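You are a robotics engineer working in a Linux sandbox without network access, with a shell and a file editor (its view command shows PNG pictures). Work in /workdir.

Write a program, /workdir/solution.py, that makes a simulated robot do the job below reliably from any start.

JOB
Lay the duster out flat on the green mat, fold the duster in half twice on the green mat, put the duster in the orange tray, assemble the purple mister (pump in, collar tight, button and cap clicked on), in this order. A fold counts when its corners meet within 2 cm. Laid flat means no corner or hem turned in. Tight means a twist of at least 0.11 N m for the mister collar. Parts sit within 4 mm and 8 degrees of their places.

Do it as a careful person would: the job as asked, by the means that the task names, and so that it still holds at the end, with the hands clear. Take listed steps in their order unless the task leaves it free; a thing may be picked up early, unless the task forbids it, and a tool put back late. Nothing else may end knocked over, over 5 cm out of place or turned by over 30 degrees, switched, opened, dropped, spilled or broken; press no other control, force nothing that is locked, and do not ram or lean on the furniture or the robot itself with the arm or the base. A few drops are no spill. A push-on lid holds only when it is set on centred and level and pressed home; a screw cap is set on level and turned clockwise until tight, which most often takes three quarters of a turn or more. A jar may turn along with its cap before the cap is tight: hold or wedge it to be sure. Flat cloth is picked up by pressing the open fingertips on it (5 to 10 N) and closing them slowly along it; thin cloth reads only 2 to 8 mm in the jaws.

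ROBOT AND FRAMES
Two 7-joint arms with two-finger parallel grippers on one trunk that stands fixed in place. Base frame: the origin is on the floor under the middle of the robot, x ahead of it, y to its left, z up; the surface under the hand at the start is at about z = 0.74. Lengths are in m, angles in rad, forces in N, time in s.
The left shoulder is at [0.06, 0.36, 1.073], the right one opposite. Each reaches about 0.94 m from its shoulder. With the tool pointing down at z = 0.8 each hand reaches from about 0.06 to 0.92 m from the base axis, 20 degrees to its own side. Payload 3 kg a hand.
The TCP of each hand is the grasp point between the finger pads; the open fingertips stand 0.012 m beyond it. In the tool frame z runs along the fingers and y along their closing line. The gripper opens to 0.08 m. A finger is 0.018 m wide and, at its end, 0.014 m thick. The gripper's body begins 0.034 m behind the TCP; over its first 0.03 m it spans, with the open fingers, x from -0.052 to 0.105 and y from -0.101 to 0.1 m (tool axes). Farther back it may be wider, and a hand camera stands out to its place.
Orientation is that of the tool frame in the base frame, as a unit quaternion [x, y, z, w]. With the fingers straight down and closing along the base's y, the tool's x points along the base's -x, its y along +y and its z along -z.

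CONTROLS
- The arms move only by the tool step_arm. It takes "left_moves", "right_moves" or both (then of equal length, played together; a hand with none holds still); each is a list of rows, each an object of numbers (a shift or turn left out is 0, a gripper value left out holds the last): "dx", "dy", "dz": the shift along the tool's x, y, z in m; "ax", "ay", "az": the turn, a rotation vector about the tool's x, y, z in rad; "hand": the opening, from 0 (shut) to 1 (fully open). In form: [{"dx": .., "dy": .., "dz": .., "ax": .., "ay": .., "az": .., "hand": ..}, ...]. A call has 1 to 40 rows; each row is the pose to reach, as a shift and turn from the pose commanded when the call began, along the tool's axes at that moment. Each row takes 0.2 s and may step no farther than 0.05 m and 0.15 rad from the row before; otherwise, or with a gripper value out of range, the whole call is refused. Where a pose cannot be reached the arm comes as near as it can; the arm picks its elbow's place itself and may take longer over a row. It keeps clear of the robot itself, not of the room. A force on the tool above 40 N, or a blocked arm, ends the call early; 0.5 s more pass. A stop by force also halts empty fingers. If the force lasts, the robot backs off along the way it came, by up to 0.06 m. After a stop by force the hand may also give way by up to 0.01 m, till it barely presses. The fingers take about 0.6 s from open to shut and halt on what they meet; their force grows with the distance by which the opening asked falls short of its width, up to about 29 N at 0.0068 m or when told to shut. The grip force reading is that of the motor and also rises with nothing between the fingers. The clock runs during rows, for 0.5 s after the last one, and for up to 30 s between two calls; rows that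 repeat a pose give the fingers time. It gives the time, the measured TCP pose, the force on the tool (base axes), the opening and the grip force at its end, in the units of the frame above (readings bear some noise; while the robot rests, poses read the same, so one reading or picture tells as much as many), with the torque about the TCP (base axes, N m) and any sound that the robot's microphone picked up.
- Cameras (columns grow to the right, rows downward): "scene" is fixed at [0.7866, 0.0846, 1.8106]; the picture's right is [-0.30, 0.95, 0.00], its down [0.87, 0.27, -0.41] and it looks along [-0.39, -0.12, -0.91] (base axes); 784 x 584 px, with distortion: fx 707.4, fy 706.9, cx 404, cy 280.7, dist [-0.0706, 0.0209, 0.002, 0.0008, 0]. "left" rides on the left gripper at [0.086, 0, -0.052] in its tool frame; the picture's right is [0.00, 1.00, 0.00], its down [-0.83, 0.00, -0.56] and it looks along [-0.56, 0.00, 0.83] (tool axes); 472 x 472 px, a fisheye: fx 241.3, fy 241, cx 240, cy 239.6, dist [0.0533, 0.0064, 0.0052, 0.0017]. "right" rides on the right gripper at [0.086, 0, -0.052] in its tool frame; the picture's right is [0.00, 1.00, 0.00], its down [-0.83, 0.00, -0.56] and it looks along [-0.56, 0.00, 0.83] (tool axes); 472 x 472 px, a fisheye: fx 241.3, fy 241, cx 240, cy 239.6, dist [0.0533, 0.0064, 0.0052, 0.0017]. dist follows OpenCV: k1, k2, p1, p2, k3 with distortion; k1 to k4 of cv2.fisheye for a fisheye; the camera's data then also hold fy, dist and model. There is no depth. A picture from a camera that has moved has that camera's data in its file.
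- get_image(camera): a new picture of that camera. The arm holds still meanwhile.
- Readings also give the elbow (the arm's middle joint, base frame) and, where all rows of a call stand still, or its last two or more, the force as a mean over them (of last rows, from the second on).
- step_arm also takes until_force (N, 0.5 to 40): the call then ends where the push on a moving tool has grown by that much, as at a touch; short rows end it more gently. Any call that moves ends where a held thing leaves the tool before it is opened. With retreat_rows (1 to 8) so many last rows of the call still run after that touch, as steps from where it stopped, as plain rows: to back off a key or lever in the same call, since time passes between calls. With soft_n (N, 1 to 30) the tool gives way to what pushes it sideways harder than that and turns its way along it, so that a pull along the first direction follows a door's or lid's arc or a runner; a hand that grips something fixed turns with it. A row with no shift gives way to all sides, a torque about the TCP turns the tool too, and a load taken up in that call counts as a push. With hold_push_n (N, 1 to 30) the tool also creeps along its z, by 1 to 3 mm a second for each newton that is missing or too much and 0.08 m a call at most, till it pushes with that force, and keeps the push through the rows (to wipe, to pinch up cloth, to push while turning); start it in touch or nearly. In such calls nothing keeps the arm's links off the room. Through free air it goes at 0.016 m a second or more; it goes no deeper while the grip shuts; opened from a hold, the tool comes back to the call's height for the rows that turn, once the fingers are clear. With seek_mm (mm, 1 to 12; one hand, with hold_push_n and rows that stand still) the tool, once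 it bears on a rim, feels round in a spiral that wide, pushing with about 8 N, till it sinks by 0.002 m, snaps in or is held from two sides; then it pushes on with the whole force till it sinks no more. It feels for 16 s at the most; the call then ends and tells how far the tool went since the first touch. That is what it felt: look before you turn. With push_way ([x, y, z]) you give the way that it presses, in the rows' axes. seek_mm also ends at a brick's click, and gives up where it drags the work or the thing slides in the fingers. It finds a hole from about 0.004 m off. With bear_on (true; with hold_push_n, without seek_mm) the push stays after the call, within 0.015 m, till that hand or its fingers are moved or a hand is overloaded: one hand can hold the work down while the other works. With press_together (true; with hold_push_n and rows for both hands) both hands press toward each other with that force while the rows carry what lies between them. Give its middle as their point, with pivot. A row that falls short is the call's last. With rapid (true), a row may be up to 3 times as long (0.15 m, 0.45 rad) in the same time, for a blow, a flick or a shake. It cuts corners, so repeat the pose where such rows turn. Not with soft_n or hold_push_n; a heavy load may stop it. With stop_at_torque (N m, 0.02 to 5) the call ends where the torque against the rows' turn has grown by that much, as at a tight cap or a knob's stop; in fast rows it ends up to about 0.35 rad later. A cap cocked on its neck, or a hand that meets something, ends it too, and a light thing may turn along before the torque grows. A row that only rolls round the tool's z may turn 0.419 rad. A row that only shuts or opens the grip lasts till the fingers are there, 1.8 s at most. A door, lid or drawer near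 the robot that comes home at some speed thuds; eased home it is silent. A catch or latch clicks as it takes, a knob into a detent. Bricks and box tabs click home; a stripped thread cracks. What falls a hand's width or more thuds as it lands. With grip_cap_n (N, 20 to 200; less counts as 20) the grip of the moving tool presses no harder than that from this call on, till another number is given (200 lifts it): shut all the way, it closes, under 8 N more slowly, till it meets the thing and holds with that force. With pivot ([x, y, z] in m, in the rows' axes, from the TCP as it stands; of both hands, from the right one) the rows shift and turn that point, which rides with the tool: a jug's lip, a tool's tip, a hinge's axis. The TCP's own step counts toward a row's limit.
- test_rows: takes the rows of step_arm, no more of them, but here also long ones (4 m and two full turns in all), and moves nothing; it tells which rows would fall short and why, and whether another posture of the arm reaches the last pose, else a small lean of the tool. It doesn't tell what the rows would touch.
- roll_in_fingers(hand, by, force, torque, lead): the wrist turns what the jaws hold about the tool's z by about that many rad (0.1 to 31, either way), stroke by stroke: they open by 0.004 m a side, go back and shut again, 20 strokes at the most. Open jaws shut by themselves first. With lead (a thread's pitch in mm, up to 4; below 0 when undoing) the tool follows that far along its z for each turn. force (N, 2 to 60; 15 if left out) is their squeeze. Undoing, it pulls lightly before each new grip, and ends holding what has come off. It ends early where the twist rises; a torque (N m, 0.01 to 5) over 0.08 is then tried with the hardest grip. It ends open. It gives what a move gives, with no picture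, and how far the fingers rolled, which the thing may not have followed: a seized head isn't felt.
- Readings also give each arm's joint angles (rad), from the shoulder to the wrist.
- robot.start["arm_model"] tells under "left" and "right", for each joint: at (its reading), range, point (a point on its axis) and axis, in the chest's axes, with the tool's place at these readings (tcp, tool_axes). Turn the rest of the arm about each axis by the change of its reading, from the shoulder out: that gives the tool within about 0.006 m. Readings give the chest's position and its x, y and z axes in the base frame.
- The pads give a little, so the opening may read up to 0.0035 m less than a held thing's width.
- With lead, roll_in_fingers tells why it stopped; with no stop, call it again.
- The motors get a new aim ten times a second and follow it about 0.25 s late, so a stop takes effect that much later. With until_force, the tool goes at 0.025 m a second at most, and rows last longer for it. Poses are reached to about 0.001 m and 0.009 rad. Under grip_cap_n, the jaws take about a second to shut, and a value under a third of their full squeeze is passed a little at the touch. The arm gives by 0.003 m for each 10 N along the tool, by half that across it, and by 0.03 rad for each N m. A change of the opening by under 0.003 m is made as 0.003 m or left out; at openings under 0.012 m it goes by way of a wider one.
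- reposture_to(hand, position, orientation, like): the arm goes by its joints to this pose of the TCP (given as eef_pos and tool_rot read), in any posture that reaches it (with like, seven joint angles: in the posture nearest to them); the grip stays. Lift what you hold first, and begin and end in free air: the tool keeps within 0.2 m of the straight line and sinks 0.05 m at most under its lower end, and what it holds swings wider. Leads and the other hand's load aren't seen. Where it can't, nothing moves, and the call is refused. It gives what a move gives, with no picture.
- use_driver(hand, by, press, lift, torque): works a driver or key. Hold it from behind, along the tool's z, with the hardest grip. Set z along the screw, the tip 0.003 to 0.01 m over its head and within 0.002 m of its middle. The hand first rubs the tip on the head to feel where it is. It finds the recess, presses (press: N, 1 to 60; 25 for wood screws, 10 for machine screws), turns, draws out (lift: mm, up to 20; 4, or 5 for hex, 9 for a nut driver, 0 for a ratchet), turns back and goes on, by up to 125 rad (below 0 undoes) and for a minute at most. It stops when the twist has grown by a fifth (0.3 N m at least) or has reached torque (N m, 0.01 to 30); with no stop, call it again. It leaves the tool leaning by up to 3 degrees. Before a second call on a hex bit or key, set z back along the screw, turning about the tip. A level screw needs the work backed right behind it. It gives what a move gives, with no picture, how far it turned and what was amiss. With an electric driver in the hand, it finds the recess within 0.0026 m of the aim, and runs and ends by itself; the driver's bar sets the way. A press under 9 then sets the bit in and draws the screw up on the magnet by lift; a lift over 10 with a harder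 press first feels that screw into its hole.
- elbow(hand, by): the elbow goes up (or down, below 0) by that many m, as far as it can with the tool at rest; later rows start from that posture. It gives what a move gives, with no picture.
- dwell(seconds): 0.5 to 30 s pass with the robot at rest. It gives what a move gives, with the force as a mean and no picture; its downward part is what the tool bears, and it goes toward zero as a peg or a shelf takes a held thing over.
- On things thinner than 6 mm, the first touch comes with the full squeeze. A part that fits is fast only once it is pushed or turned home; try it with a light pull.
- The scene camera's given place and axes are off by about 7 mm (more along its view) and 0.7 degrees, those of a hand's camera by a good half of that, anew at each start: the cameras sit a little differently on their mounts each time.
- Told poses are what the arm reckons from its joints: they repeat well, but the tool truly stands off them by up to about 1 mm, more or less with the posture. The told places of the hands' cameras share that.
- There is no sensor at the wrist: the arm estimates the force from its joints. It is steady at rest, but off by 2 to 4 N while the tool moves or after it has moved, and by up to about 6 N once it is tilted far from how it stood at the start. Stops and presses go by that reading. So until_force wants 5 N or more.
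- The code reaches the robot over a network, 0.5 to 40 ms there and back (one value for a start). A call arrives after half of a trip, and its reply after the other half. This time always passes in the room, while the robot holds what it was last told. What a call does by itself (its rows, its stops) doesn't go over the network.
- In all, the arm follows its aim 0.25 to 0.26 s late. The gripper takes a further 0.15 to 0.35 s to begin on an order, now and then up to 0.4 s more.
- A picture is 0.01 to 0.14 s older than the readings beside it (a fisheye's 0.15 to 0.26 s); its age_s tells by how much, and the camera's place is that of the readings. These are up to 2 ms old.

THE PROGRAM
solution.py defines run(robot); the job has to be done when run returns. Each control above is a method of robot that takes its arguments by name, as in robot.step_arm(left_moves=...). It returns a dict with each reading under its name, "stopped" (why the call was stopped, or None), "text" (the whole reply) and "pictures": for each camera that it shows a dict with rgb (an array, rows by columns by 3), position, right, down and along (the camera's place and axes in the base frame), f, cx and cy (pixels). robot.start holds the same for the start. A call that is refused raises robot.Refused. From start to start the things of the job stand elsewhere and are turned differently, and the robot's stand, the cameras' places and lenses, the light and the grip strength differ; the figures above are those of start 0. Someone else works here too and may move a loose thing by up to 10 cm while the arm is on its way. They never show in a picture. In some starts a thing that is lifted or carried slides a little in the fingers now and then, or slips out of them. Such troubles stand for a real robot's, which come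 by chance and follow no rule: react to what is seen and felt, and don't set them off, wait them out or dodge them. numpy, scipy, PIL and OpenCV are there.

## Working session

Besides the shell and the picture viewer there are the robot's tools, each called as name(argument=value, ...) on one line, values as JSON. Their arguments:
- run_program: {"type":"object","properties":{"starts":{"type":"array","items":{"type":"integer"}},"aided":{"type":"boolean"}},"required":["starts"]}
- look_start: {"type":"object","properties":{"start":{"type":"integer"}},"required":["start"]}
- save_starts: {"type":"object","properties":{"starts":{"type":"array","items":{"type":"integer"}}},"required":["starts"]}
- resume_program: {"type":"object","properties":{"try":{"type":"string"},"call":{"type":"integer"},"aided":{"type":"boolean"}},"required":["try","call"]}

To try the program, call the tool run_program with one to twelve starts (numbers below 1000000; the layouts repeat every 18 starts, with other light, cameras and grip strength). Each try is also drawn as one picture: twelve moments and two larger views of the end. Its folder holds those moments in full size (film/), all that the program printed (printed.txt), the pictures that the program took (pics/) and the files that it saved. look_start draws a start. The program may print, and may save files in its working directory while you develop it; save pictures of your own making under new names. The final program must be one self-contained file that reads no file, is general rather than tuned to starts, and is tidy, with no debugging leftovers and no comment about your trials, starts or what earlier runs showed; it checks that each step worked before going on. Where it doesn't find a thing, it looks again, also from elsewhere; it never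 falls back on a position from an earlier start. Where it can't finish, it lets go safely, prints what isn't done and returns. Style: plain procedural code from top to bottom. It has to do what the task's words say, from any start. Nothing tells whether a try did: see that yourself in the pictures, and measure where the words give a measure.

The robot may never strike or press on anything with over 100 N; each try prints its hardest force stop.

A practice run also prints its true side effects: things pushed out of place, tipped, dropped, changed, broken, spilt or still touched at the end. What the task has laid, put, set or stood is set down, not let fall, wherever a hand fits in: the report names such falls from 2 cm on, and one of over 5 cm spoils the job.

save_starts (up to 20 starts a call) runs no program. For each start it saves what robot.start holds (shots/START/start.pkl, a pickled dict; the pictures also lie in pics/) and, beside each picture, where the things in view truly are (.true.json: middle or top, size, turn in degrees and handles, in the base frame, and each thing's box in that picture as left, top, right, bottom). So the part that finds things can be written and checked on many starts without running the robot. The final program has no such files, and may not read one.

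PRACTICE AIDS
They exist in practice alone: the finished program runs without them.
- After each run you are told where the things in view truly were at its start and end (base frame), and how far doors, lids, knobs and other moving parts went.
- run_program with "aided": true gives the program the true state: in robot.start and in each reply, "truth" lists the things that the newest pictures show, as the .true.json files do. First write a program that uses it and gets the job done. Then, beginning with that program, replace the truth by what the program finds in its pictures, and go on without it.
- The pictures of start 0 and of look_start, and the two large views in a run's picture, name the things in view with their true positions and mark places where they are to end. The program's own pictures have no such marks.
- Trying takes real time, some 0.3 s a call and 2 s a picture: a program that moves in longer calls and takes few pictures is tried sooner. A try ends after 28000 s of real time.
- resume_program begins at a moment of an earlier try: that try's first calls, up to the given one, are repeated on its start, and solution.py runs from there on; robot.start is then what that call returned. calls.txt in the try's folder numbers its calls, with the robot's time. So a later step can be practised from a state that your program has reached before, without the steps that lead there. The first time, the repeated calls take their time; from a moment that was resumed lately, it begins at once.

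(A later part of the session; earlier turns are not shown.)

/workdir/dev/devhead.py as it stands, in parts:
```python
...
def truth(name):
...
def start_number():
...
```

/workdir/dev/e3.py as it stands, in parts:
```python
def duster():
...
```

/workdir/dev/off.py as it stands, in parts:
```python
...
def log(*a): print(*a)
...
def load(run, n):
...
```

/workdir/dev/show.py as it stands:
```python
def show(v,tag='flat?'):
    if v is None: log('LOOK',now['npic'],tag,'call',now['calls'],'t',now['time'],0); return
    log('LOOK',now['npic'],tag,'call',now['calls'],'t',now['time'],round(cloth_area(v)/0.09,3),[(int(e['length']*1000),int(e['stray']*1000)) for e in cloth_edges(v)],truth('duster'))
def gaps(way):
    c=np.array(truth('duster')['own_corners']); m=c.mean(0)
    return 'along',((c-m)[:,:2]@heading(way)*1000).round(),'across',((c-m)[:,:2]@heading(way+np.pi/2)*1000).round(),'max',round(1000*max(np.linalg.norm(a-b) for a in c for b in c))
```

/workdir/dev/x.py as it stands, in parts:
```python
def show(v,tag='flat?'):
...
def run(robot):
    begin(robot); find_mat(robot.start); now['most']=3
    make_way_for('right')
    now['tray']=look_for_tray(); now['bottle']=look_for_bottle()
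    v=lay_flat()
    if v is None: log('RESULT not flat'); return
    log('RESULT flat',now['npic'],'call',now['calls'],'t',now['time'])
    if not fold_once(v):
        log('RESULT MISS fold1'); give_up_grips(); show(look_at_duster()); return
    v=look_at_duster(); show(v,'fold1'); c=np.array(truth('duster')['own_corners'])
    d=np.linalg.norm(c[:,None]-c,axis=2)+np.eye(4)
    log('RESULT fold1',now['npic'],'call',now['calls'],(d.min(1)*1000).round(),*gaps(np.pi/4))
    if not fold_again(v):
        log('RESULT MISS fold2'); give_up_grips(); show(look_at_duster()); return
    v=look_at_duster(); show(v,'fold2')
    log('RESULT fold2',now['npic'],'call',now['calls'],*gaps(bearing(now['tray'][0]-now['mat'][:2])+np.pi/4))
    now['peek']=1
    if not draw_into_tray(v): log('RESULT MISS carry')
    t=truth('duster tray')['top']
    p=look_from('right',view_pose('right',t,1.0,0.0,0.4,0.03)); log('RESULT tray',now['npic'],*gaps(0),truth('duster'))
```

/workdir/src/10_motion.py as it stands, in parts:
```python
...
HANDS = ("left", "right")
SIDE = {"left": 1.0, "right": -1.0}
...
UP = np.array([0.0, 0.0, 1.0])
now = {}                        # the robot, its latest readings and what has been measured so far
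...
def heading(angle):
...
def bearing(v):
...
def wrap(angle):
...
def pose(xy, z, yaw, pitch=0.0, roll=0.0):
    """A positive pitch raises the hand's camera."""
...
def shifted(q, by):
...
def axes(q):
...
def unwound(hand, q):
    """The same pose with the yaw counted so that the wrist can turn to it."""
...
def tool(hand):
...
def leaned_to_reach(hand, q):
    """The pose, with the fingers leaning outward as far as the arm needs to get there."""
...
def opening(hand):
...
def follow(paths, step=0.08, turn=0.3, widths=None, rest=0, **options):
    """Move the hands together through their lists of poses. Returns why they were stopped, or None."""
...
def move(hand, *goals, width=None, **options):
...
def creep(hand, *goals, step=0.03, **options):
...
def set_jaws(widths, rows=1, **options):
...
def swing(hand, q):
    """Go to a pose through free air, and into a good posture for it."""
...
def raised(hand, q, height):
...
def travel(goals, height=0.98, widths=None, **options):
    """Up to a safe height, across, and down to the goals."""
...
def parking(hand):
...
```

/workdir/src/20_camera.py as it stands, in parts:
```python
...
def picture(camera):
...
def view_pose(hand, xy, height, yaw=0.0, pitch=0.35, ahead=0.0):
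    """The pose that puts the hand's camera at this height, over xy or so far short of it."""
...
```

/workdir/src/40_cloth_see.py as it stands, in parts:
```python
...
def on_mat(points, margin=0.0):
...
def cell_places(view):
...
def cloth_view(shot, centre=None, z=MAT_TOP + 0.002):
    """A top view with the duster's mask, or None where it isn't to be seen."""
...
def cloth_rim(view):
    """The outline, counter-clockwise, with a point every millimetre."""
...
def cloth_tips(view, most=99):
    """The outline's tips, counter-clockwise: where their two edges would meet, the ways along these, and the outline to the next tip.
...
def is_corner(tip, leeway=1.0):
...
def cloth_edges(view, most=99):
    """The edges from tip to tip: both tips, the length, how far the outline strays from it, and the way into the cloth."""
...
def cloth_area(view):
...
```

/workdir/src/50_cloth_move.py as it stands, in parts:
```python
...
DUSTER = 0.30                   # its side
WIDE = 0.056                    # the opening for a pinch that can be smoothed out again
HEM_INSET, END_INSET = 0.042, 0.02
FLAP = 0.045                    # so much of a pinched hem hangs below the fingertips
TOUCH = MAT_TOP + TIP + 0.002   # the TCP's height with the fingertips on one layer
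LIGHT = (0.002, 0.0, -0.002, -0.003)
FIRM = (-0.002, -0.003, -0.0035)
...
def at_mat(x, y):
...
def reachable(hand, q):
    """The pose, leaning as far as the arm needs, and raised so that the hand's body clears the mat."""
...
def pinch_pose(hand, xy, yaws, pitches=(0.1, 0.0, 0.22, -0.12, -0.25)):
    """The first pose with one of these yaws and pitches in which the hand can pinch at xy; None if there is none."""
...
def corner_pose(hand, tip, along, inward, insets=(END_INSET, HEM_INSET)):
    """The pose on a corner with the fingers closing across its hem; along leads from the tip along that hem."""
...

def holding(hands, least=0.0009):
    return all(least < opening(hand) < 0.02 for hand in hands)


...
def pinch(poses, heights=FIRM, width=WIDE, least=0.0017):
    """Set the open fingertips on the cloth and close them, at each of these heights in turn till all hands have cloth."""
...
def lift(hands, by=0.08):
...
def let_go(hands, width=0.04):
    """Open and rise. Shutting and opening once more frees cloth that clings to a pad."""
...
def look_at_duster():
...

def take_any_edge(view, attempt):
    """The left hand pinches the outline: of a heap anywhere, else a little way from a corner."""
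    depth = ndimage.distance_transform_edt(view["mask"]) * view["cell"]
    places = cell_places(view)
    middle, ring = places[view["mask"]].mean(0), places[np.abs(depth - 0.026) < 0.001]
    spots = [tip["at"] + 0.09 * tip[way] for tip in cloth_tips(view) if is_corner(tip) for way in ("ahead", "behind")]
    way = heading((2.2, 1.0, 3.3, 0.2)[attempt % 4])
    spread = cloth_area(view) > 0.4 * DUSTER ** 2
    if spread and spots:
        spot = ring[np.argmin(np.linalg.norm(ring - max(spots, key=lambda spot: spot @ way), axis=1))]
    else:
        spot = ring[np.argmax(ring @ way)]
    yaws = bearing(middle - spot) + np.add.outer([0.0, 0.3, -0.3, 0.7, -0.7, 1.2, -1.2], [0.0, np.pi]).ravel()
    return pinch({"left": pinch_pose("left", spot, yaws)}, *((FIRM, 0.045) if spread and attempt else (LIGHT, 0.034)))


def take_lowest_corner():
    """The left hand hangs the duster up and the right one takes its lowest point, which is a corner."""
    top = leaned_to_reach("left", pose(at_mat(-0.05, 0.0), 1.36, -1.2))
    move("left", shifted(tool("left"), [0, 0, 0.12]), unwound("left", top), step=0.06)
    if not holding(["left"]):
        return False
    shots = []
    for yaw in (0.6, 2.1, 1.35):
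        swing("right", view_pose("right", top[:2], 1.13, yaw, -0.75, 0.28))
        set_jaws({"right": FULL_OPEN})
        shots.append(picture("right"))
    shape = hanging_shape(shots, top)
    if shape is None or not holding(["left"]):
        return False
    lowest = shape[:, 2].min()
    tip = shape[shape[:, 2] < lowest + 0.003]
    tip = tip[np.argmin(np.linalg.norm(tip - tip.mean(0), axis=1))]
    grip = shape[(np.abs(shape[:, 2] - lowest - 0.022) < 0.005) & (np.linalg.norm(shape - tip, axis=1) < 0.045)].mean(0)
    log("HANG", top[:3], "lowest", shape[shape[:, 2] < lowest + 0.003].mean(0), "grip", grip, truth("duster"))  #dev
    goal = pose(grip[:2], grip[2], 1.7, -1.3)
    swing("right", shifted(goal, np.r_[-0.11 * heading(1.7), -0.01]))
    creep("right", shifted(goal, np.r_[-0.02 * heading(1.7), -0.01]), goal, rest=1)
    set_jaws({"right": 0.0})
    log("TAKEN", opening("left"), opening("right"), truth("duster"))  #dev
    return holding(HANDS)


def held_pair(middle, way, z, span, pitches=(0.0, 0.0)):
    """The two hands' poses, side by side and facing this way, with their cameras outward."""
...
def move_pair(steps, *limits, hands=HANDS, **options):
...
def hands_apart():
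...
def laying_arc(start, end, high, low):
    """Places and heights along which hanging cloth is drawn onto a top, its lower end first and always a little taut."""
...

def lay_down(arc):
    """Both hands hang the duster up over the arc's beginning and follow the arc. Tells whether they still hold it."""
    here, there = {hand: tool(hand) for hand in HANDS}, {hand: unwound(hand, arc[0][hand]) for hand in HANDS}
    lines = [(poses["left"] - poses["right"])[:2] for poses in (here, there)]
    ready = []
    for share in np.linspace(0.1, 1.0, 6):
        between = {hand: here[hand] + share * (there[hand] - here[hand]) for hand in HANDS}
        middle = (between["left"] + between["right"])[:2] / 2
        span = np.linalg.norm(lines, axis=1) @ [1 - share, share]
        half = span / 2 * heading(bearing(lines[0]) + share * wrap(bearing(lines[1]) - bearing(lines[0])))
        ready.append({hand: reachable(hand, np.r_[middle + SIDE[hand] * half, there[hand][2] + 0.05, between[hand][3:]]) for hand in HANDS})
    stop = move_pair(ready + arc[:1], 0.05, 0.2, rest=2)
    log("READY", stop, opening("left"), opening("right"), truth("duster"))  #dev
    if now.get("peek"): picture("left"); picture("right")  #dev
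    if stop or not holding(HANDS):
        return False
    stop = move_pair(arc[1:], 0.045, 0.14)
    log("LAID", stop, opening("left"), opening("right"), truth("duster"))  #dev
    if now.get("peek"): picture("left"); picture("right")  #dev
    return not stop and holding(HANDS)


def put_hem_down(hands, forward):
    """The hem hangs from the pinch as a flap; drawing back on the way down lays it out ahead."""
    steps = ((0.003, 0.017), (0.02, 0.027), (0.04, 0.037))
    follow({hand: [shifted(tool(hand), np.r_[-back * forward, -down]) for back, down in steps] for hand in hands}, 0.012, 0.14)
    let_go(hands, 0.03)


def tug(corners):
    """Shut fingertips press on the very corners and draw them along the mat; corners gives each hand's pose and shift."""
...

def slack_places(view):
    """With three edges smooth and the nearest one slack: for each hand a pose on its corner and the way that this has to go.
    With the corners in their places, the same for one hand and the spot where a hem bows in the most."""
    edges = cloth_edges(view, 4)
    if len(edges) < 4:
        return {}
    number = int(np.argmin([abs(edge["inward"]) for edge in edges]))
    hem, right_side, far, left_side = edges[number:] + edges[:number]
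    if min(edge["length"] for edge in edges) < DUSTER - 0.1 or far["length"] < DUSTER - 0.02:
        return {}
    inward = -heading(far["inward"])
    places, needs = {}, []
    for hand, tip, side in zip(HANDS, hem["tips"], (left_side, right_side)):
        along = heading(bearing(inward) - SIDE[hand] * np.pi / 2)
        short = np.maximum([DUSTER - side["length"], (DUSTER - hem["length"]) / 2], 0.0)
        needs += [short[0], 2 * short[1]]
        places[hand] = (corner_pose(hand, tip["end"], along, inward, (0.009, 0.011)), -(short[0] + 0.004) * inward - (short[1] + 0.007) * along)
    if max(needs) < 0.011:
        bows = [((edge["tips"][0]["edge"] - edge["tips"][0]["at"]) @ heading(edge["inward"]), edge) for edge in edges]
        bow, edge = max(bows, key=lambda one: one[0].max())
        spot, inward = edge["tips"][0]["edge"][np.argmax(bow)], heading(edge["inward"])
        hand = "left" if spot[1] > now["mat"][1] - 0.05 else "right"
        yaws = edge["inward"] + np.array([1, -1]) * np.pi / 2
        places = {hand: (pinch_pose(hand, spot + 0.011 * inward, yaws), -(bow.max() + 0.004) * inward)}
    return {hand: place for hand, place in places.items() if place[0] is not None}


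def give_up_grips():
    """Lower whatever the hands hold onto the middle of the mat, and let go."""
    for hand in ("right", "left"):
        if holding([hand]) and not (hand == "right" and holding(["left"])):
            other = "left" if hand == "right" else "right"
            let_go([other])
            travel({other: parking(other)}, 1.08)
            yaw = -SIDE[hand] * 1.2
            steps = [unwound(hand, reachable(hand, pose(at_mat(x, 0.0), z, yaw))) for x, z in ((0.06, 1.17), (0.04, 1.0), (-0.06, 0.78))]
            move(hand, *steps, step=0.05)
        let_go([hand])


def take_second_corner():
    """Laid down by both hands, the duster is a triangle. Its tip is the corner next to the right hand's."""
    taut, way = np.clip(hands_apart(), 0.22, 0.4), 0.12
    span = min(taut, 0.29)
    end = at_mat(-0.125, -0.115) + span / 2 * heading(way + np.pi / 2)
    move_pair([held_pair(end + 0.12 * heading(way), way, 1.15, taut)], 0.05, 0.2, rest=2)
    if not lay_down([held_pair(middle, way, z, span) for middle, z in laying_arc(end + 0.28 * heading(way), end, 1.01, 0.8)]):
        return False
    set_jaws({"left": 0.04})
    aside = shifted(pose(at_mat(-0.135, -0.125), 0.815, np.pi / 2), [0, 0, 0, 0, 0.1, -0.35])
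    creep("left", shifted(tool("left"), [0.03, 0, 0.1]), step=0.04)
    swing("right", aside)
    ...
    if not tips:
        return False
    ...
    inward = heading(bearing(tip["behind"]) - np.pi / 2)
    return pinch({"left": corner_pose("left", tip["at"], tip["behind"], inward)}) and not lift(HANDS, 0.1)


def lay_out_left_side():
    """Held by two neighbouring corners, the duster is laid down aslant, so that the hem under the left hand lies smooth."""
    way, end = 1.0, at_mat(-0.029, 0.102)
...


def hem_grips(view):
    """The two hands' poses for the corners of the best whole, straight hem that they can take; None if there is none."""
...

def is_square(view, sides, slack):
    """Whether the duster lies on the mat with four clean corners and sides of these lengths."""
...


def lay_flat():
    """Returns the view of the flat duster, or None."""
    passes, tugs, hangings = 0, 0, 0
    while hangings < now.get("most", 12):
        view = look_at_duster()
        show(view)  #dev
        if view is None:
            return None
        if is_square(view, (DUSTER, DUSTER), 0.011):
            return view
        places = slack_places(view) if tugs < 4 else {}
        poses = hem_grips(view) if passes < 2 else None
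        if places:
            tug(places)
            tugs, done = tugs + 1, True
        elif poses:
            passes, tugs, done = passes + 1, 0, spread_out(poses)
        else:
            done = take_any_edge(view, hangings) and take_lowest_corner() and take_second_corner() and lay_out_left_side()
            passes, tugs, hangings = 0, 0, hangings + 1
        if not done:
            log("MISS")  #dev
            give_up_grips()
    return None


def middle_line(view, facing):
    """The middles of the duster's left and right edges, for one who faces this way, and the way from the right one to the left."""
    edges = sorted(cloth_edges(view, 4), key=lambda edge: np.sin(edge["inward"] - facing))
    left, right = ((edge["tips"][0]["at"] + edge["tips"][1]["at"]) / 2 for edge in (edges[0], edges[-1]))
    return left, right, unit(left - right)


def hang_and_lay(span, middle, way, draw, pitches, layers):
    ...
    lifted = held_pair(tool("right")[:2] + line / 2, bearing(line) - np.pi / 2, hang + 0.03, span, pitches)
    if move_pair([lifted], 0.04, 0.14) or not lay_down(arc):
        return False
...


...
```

```bash
cd /workdir && cp src/50_cloth_move.py dev/old50b.py && python3 - <<'EOF'
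s=open('src/50_cloth_move.py').read()
def swap(name, new, nxt):
    global s
    a=s.index('def '+name+'('); b=s.index('def '+nxt+'(')
    s=s[:a]+new.strip('\n')+'\n\n\n'+s[b:]
s=s.replace("def holding(hands, least=0.0009):","def holding(hands, least=0.0011):")
swap('take_any_edge','''
def take_any_edge(view, attempt):
    """The left hand pinches the outline: of a heap anywhere, else a little way from a corner."""
    depth = ndimage.distance_transform_edt(view["mask"]) * view["cell"]
    places = cell_places(view)
    middle, ring = places[view["mask"]].mean(0), places[(np.abs(depth - min(0.026, 0.8 * depth.max())) < 0.001) & on_mat(places, 0.015)]
    spots = [tip["at"] + 0.105 * tip[way] for tip in cloth_tips(view) if is_corner(tip) for way in ("ahead", "behind")]
    way = heading((2.2, 1.0, 3.3, 0.2)[attempt % 4])
    spread = cloth_area(view) > 0.4 * DUSTER ** 2
    costs = np.linalg.norm(ring - max(spots, key=lambda spot: spot @ way), axis=1) if spread and spots else -ring @ way
    for spot in ring[np.argsort(costs)[::40]]:
        q = pinch_pose("left", spot, bearing(middle - spot) + np.add.outer([0.0, 0.3, -0.3, 0.7, -0.7, 1.2, -1.2], [0.0, np.pi]).ravel())
        if q is not None:
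            return pinch({"left": q}, *((FIRM, 0.045) if spread and attempt else (LIGHT, 0.034)))
    return False
''','take_lowest_corner')
s=s.replace("top = leaned_to_reach(\"left\", pose(at_mat(-0.05, 0.0), 1.36, -1.2))","top = leaned_to_reach(\"left\", pose(at_mat(-0.05, 0.0), now[\"top\"], -1.2))")
s=s.replace("view_pose(\"right\", top[:2], 1.13, yaw, -0.75, 0.28)","view_pose(\"right\", top[:2], top[2] - 0.23, yaw, -0.75, 0.28)")
s=s.replace('''    goal = pose(grip[:2], grip[2], 1.7, -1.3)
    swing("right", shifted(goal, np.r_[-0.11 * heading(1.7), -0.01]))
    creep("right", shifted(goal, np.r_[-0.02 * heading(1.7), -0.01]), goal, rest=1)
''','''    goal = pose(grip[:2], grip[2], 1.7, now["under"])
    swing("right", shifted(goal, -0.11 * axes(goal)[:, 2] - 0.01 * UP))
    creep("right", shifted(goal, -0.02 * axes(goal)[:, 2] - 0.01 * UP), goal, rest=1)
''')
swap('lay_down','''
def hang_up(there):
    """Both hands lift the duster clear of the mat and bring it to these poses. Tells whether they still hold it."""
    here, there = {hand: tool(hand) for hand in HANDS}, {hand: unwound(hand, there[hand]) for hand in HANDS}
    lines = [(poses["left"] - poses["right"])[:2] for poses in (here, there)]
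    ready = []
    for share in np.linspace(0.1, 1.0, 6):
        between = {hand: here[hand] + share * (there[hand] - here[hand]) for hand in HANDS}
        middle = (between["left"] + between["right"])[:2] / 2
        span = np.linalg.norm(lines, axis=1) @ [1 - share, share]
        half = span / 2 * heading(bearing(lines[0]) + share * wrap(bearing(lines[1]) - bearing(lines[0])))
        ready.append({hand: reachable(hand, np.r_[middle + SIDE[hand] * half, there[hand][2] + 0.05, between[hand][3:]]) for hand in HANDS})
    stop = move_pair(ready + [there], 0.05, 0.2, rest=2)
    log("READY", stop, opening("left"), opening("right"), truth("duster"))  #dev
    return not stop and holding(HANDS)


def pull_taut(most):
    """The hands move apart till the cloth pulls. Returns the span at which it is just slack."""
    half = (tool("left") - tool("right"))[:3] * max(0.0, most / hands_apart() - 1) / 2
    before = hands_apart()  #dev
    follow({hand: [shifted(tool(hand), SIDE[hand] * half)] for hand in HANDS}, 0.003, 0.14, until_force=5)
    log("TAUT", round(before, 4), round(hands_apart(), 4), now["left_force"], now["right_force"], opening("left"), opening("right"))  #dev
    return hands_apart() - 0.005


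def lay_down(arc):
    """Both hands follow the arc. Tells whether they still hold the duster."""
    stop = move_pair(arc, 0.045, 0.14)
    log("LAID", stop, opening("left"), opening("right"), now["left_force"], now["right_force"], truth("duster"))  #dev
    if now.get("peek"): picture("left"); picture("right")  #dev
    return not stop and holding(HANDS)
''','put_hem_down')
swap('slack_places','''
def slack_places(view, drawn):
    """The hem that was drawn this way is slack. Returns for each hand a pose on its corner and the way that this has to go or,
    with the corners in their places, the same for the spot where a hem bows in the most. Returns also how much is amiss."""
    edges = cloth_edges(view, 4)
    if len(edges) < 4:
        return {}, np.inf
    number = int(np.argmax([np.cos(edge["inward"] - drawn) for edge in edges]))
    smooth, _, slack, _ = edges[number:] + edges[:number]
    if min(edge["length"] for edge in edges) < DUSTER - 0.1 or abs(smooth["length"] - DUSTER) > 0.014 or not all(map(is_corner, smooth["tips"])):
        return {}, np.inf
    out, middle = heading(smooth["inward"]), (smooth["tips"][0]["at"] + smooth["tips"][1]["at"]) / 2
    places, amiss = {}, 0.0
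    for tip, side in zip(slack["tips"], (-1, 1)):
        aside = heading(smooth["inward"] + side * np.pi / 2)
        hand, need = "left" if aside[1] > 0 else "right", middle + DUSTER * out + DUSTER / 2 * aside - tip["at"]
        places[hand] = (corner_pose(hand, tip["end"], -aside, -out, (0.009, 0.011)), need + 0.004 * (out + aside))
        amiss = max(amiss, need @ out, need @ aside, 0.5 * np.linalg.norm(need))
    if amiss < 0.009:
        bows = [((edge["tips"][0]["edge"] - edge["tips"][0]["at"]) @ heading(edge["inward"]), edge) for edge in edges]
        bow, edge = max(bows, key=lambda one: one[0].max())
        spot, inward, amiss = edge["tips"][0]["edge"][np.argmax(bow)], heading(edge["inward"]), bow.max()
        hand = "left" if spot[1] > now["mat"][1] - 0.05 else "right"
        yaws = edge["inward"] + np.array([1, -1]) * np.pi / 2
        places = {hand: (pinch_pose(hand, spot + 0.011 * inward, yaws), -(amiss + 0.004) * inward)}
    return (places, amiss) if amiss > 0.008 and all(q is not None for q, _ in places.values()) else ({}, np.inf)
''','give_up_grips')
swap('give_up_grips','''
def give_up_grips():
    """Lower whatever the hands hold onto the middle of the mat, and let go."""
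    set_jaws({hand: 0.0 if opening(hand) < 0.02 else opening(hand) for hand in HANDS}, 3)
    hand = "left" if holding(["left"]) else "right"
    other = "left" if hand == "right" else "right"
    let_go([other])
    if holding([hand]):
        travel({other: parking(other)}, 1.08)
        steps = [pose(at_mat(x, 0.0), z, -SIDE[hand] * 1.2) for x, z in ((0.06, 1.17), (0.04, 1.0), (-0.06, 0.78))]
        move(hand, raised(hand, tool(hand), 1.12), *[unwound(hand, reachable(hand, q)) for q in steps], step=0.05)
    let_go([hand])
''','take_second_corner')
s=s.replace('''    if not lay_down([held_pair(middle, way, z, span) for middle, z in laying_arc(end + 0.28 * heading(way), end, 1.01, 0.8)]):
''','''    arc = [held_pair(middle, way, z, span) for middle, z in laying_arc(end + 0.28 * heading(way), end, 1.01, 0.8)]
    if not hang_up(arc[0]) or not lay_down(arc[1:]):
''')
a=s.index('def lay_out_left_side('); b=s.index('def is_square(')
s=s[:a]+'''def hem_grips(view, inward):
    """The two hands' poses on the ends of the hem from which the duster lies this way; None if they can't take it."""
    rim = cloth_rim(view)
    first, last = (np.argmax(rim @ heading(inward + side * 0.75 * np.pi)) for side in (1, -1))
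    hem = np.roll(rim, -first, 0)[:(last - first) % len(rim)]
    if np.linalg.norm(rim[last] - rim[first]) < 0.19:
        return None
    hem = hem[len(hem) // 5:-len(hem) // 5]
    along = np.linalg.svd(hem - hem.mean(0), full_matrices=False)[2][0]
    along, inward = along * np.sign(along[1]), along[::-1] * [1, -1]
    inward = inward * np.sign(inward @ (rim.mean(0) - hem.mean(0)))
    line = np.arange(-46, 47) * view["cell"]
    offsets = np.stack(np.meshgrid(line, line, indexing="ij"), -1)
    pads = (np.abs(offsets @ along) < END_INSET - 0.002) & (np.abs(offsets @ inward) < HEM_INSET - 0.002)
    places = cell_places(view)
    places = places[(cv2.erode(view["mask"].astype(np.uint8), pads.astype(np.uint8)) > 0) & on_mat(places, 0.012)]
    if len(places) < 100:
        return None
    poses = {hand: pinch_pose(hand, places[np.argmax(places @ (SIDE[hand] * along - inward))],
                              bearing(-SIDE[hand] * along) + np.array([0.0, 0.12, -0.12, 0.24, -0.24])) for hand in HANDS}
    log("HEM", round(float(np.linalg.norm(rim[last] - rim[first])), 3), round(bearing(inward), 2), {h: None if q is None else (q[:2] - now["mat"][:2]).round(3) for h, q in poses.items()})  #dev
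    if any(q is None for q in poses.values()) or np.linalg.norm((poses["left"] - poses["right"])[:2]) < 0.16:
        return None
    return poses


def spread_out(drawn):
    """The hands hold a hem by its ends. They hang the duster up and draw it this way onto the mat, so that the trailing hem lies smooth."""
    ahead = np.cos(drawn)
    start = at_mat(np.clip(now["mat"][0] - 0.2 * ahead, 0.31, 0.845) - now["mat"][0], 0.02)
    if lift(HANDS, 0.12) or not hang_up(held_pair(start, 0.0, 1.0, max(0.2, hands_apart() - 0.012), (0.1, 0.1))):
        return False
    span = pull_taut(DUSTER - 0.025)
    if not lay_down([held_pair(middle, 0.0, z, span, (0.1, 0.1)) for middle, z in laying_arc(start, at_mat(0.09 * ahead, 0.02), 1.0, TOUCH + FLAP)]):
        return False
    put_hem_down(HANDS, heading(drawn))
    return True


'''+s[b:]
s=s.replace('''    return pinch({"left": corner_pose("left", tip["at"], tip["behind"], inward)}) and not lift(HANDS, 0.1)''','''    return pinch({"left": corner_pose("left", tip["at"], tip["behind"], inward)})''')
swap('lay_flat','''
def lay_flat():
    """Returns the view of the flat duster, or None."""
    hangings, passes, tugs, drawn, before = 0, 0, 0, None, np.inf
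    while True:
        view = look_at_duster()
        show(view)  #dev
        if view is None or is_square(view, (DUSTER, DUSTER), 0.011):
            return view
        spread = drawn is not None and cloth_area(view) > 0.47 * DUSTER ** 2
        places, amiss = slack_places(view, drawn) if spread and tugs < 4 else ({}, np.inf)
        poses = hem_grips(view, drawn) if spread and passes < 5 else None
        if places and amiss < 0.75 * before + 0.008:
            tug(places)
            tugs, before, done = tugs + 1, amiss, True
        elif poses:
            passes, tugs, before = passes + 1, 0, np.inf
            if not pinch(poses) and max(map(opening, HANDS)) < 0.02:
                let_go(HANDS, WIDE)
                continue
            drawn = np.pi - drawn
            done = holding(HANDS) and spread_out(drawn)
        elif hangings < now.get("most", 12):
            hangings, passes, tugs, drawn, before = hangings + 1, 0, 0, 0.0, np.inf
            done = take_any_edge(view, hangings - 1) and take_lowest_corner() and take_second_corner() and spread_out(drawn)
        else:
            return None
        if not done:
            log("MISS")  #dev
            give_up_grips()
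            drawn = None
''','middle_line')
s=s.replace('''    if move_pair([lifted], 0.04, 0.14) or not lay_down(arc):''','''    if move_pair([lifted], 0.04, 0.14) or not hang_up(arc[0]) or not lay_down(arc[1:]):''')
open('src/50_cloth_move.py','w').write(s)
e=open('dev/e30.py').read()
e=e.replace("now['most']=3","now['most']=2; now['top'],now['under']=(1.5,-2.3) if start_number()%36<18 else (1.36,-1.3)")
open('dev/e30.py','w').write(e)
EOF
cat > dev/t23.py <<'EOF'
exec(open('/workdir/dev/off.py').read())
st=pickle.load(open('/workdir/shots/0/start.pkl','rb')); now.update({k:v for k,v in st.items() if k!='pictures'})
for run,n,d in (('049_start13',17,1.0),('049_start2',17,1.0),('049_start14',22,1.0),('026_start6',2,np.pi),('026_start6',3,np.pi)):
    p=load(run,n); now['bottle']=at_mat(-0.085,-0.256); v=cloth_view(p)
    if v is None: continue
    t=time.time(); print(run,n,round(cloth_area(v)/.09,2),[(int(e['length']*1000),int(e['stray']*1000)) for e in cloth_edges(v,4)]); hem_grips(v,d); pl,am=slack_places(v,d); print({h:((q[:2]-now['mat'][:2]).round(3),b.round(3)) for h,(q,b) in pl.items()},am,time.time()-t)
EOF
python3 dev/t23.py; cat dev/show.py dev/mh.py dev/e30.py > dev/x.py; python3 dev/build.py dev/x.py; bash dev/lg.sh 026_start6 'LOOK|TUG' 200
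```

```text
049_start13 17 0.69 [(201, 34), (295, 7), (216, 4), (246, 6)]
HEM 0.26 0.98 {'left': array([-0.139, -0.054]), 'right': None}
{} inf 0.031598567962646484
049_start2 17 0.69 [(221, 35), (257, 30), (231, 11), (287, 18)]
HEM 0.283 1.05 {'left': array([-0.136, -0.051]), 'right': None}
{} inf 0.03092026710510254
049_start14 22 0.65 [(295, 7), (175, 5), (297, 7), (201, 4)]
HEM 0.296 0.99 {'left': array([-0.136, -0.055]), 'right': None}
{} inf 0.02953648567199707
026_start6 2 0.8 [(231, 6), (305, 5), (237, 4), (292, 10)]
HEM 0.3 -3.11 {'left': array([0.103, 0.159]), 'right': array([ 0.114, -0.102])}
{'left': (array([-0.079,  0.147]), array([-0.068,  0.012])), 'right': (array([-0.065, -0.121]), array([-0.072, -0.004]))} 0.06859105335171162 0.02628636360168457
026_start6 3 0.95 [(303, 4), (304, 5), (298, 8), (285, 25)]
HEM 0.301 -3.1 {'left': array([0.103, 0.159]), 'right': array([ 0.114, -0.103])}
{'left': (array([-0.14 ,  0.142]), array([-0.007,  0.022])), 'right': (array([-0.131, -0.122]), array([-0.001, -0.   ]))} 0.017946552950020907 0.025925636291503906
built 1847 lines
LOOK 1 flat? call 5 t 119.7 0.939 [(292, 5), (294, 10), (274, 30), (290, 10)] [[0.692, 0.059, 0.742], [0.506, -0.17, 0.746], [0.28, 0.013, 0.744], [0.473, 0.225, 0.746]] 0.93
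LOOK 2 flat? call 27 t 155.2 0.797 [(231, 6), (305, 5), (237, 4), (292, 10)] [[0.614, 0.246, 0.744], [0.623, -0.049, 0.753], [0.397, -0.059, 0.744], [0.386, 0.219, 0.755]] 0.78
TUGGED {'left': ([-0.066, 0.004]), 'right': ([-0.071, -0.01 ])} [[7.1, -0.5, 10.3], [10.1, 1.4, 13.9]] [[0.614, 0.246, 0.744], [0.623, -0.049, 0.753], [0.337, -0.066, 0.743], [0.325, 0.22, 0.743]] 0.9
LOOK 3 flat? call 41 t 178.4 0.952 [(303, 4), (304, 5), (298, 8), (285, 25)] [[0.614, 0.246, 0.744], [0.623, -0.049, 0.753], [0.335, -0.064, 0.744], [0.325, 0.219, 0.744]] 0.93
TUGGED {'left': ([-0.005, 0.01 ]), 'right': ([-0.003, -0.01 ])} [[3.4, -7.6, 14.0], [0.4, 5.7, 7.4]] [[0.614, 0.246, 0.744], [0.623, -0.049, 0.753], [0.333, -0.068, 0.744], [0.323, 0.226, 0.744]] 0.95
LOOK 4 flat? call 55 t 197.3 0.973 [(300, 5), (304, 5), (299, 4), (297, 16)] [[0.614, 0.246, 0.744], [0.623, -0.049, 0.753], [0.335, -0.067, 0.744], [0.324, 0.225, 0.746]] 0.95
LOOK 5 fold1 call 81 t 235.8 0.516 [(152, 3), (313, 8), (155, 2), (287, 9)] [[0.402, 0.23, 0.746], [0.608, 0.019, 0.753], [0.611, 0.008, 0.744], [0.406, 0.224, 0.744]] 0.5
LOOK 6 fold2 call 100 t 268.2 0.346 [(217, 44), (150, 2), (141, 4), (155, 4)] [[0.584, 0.065, 0.746], [0.582, 0.076, 0.75], [0.51, -0.018, 0.744], [0.487, -0.047, 0.744]] 0.33
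```

```bash
cd /workdir && ls runs | tail -2 && grep -n "def hem_grips\|def spread_out\|def pull_taut\|def hang_up\|now\['top'\]" solution.py && python3 -c "compile(open('solution.py').read(),'s','exec'); print('ok')"
```

```text
049_start7
049_start9
794:def hang_up(there):
810:def pull_taut(most):
910:def hem_grips(view, inward):
936:def spread_out(drawn):
1829:    begin(robot); find_mat(robot.start); now['most']=2; now['top'],now['under']=(1.5,-2.3) if start_number()%36<18 else (1.36,-1.3)
ok
```

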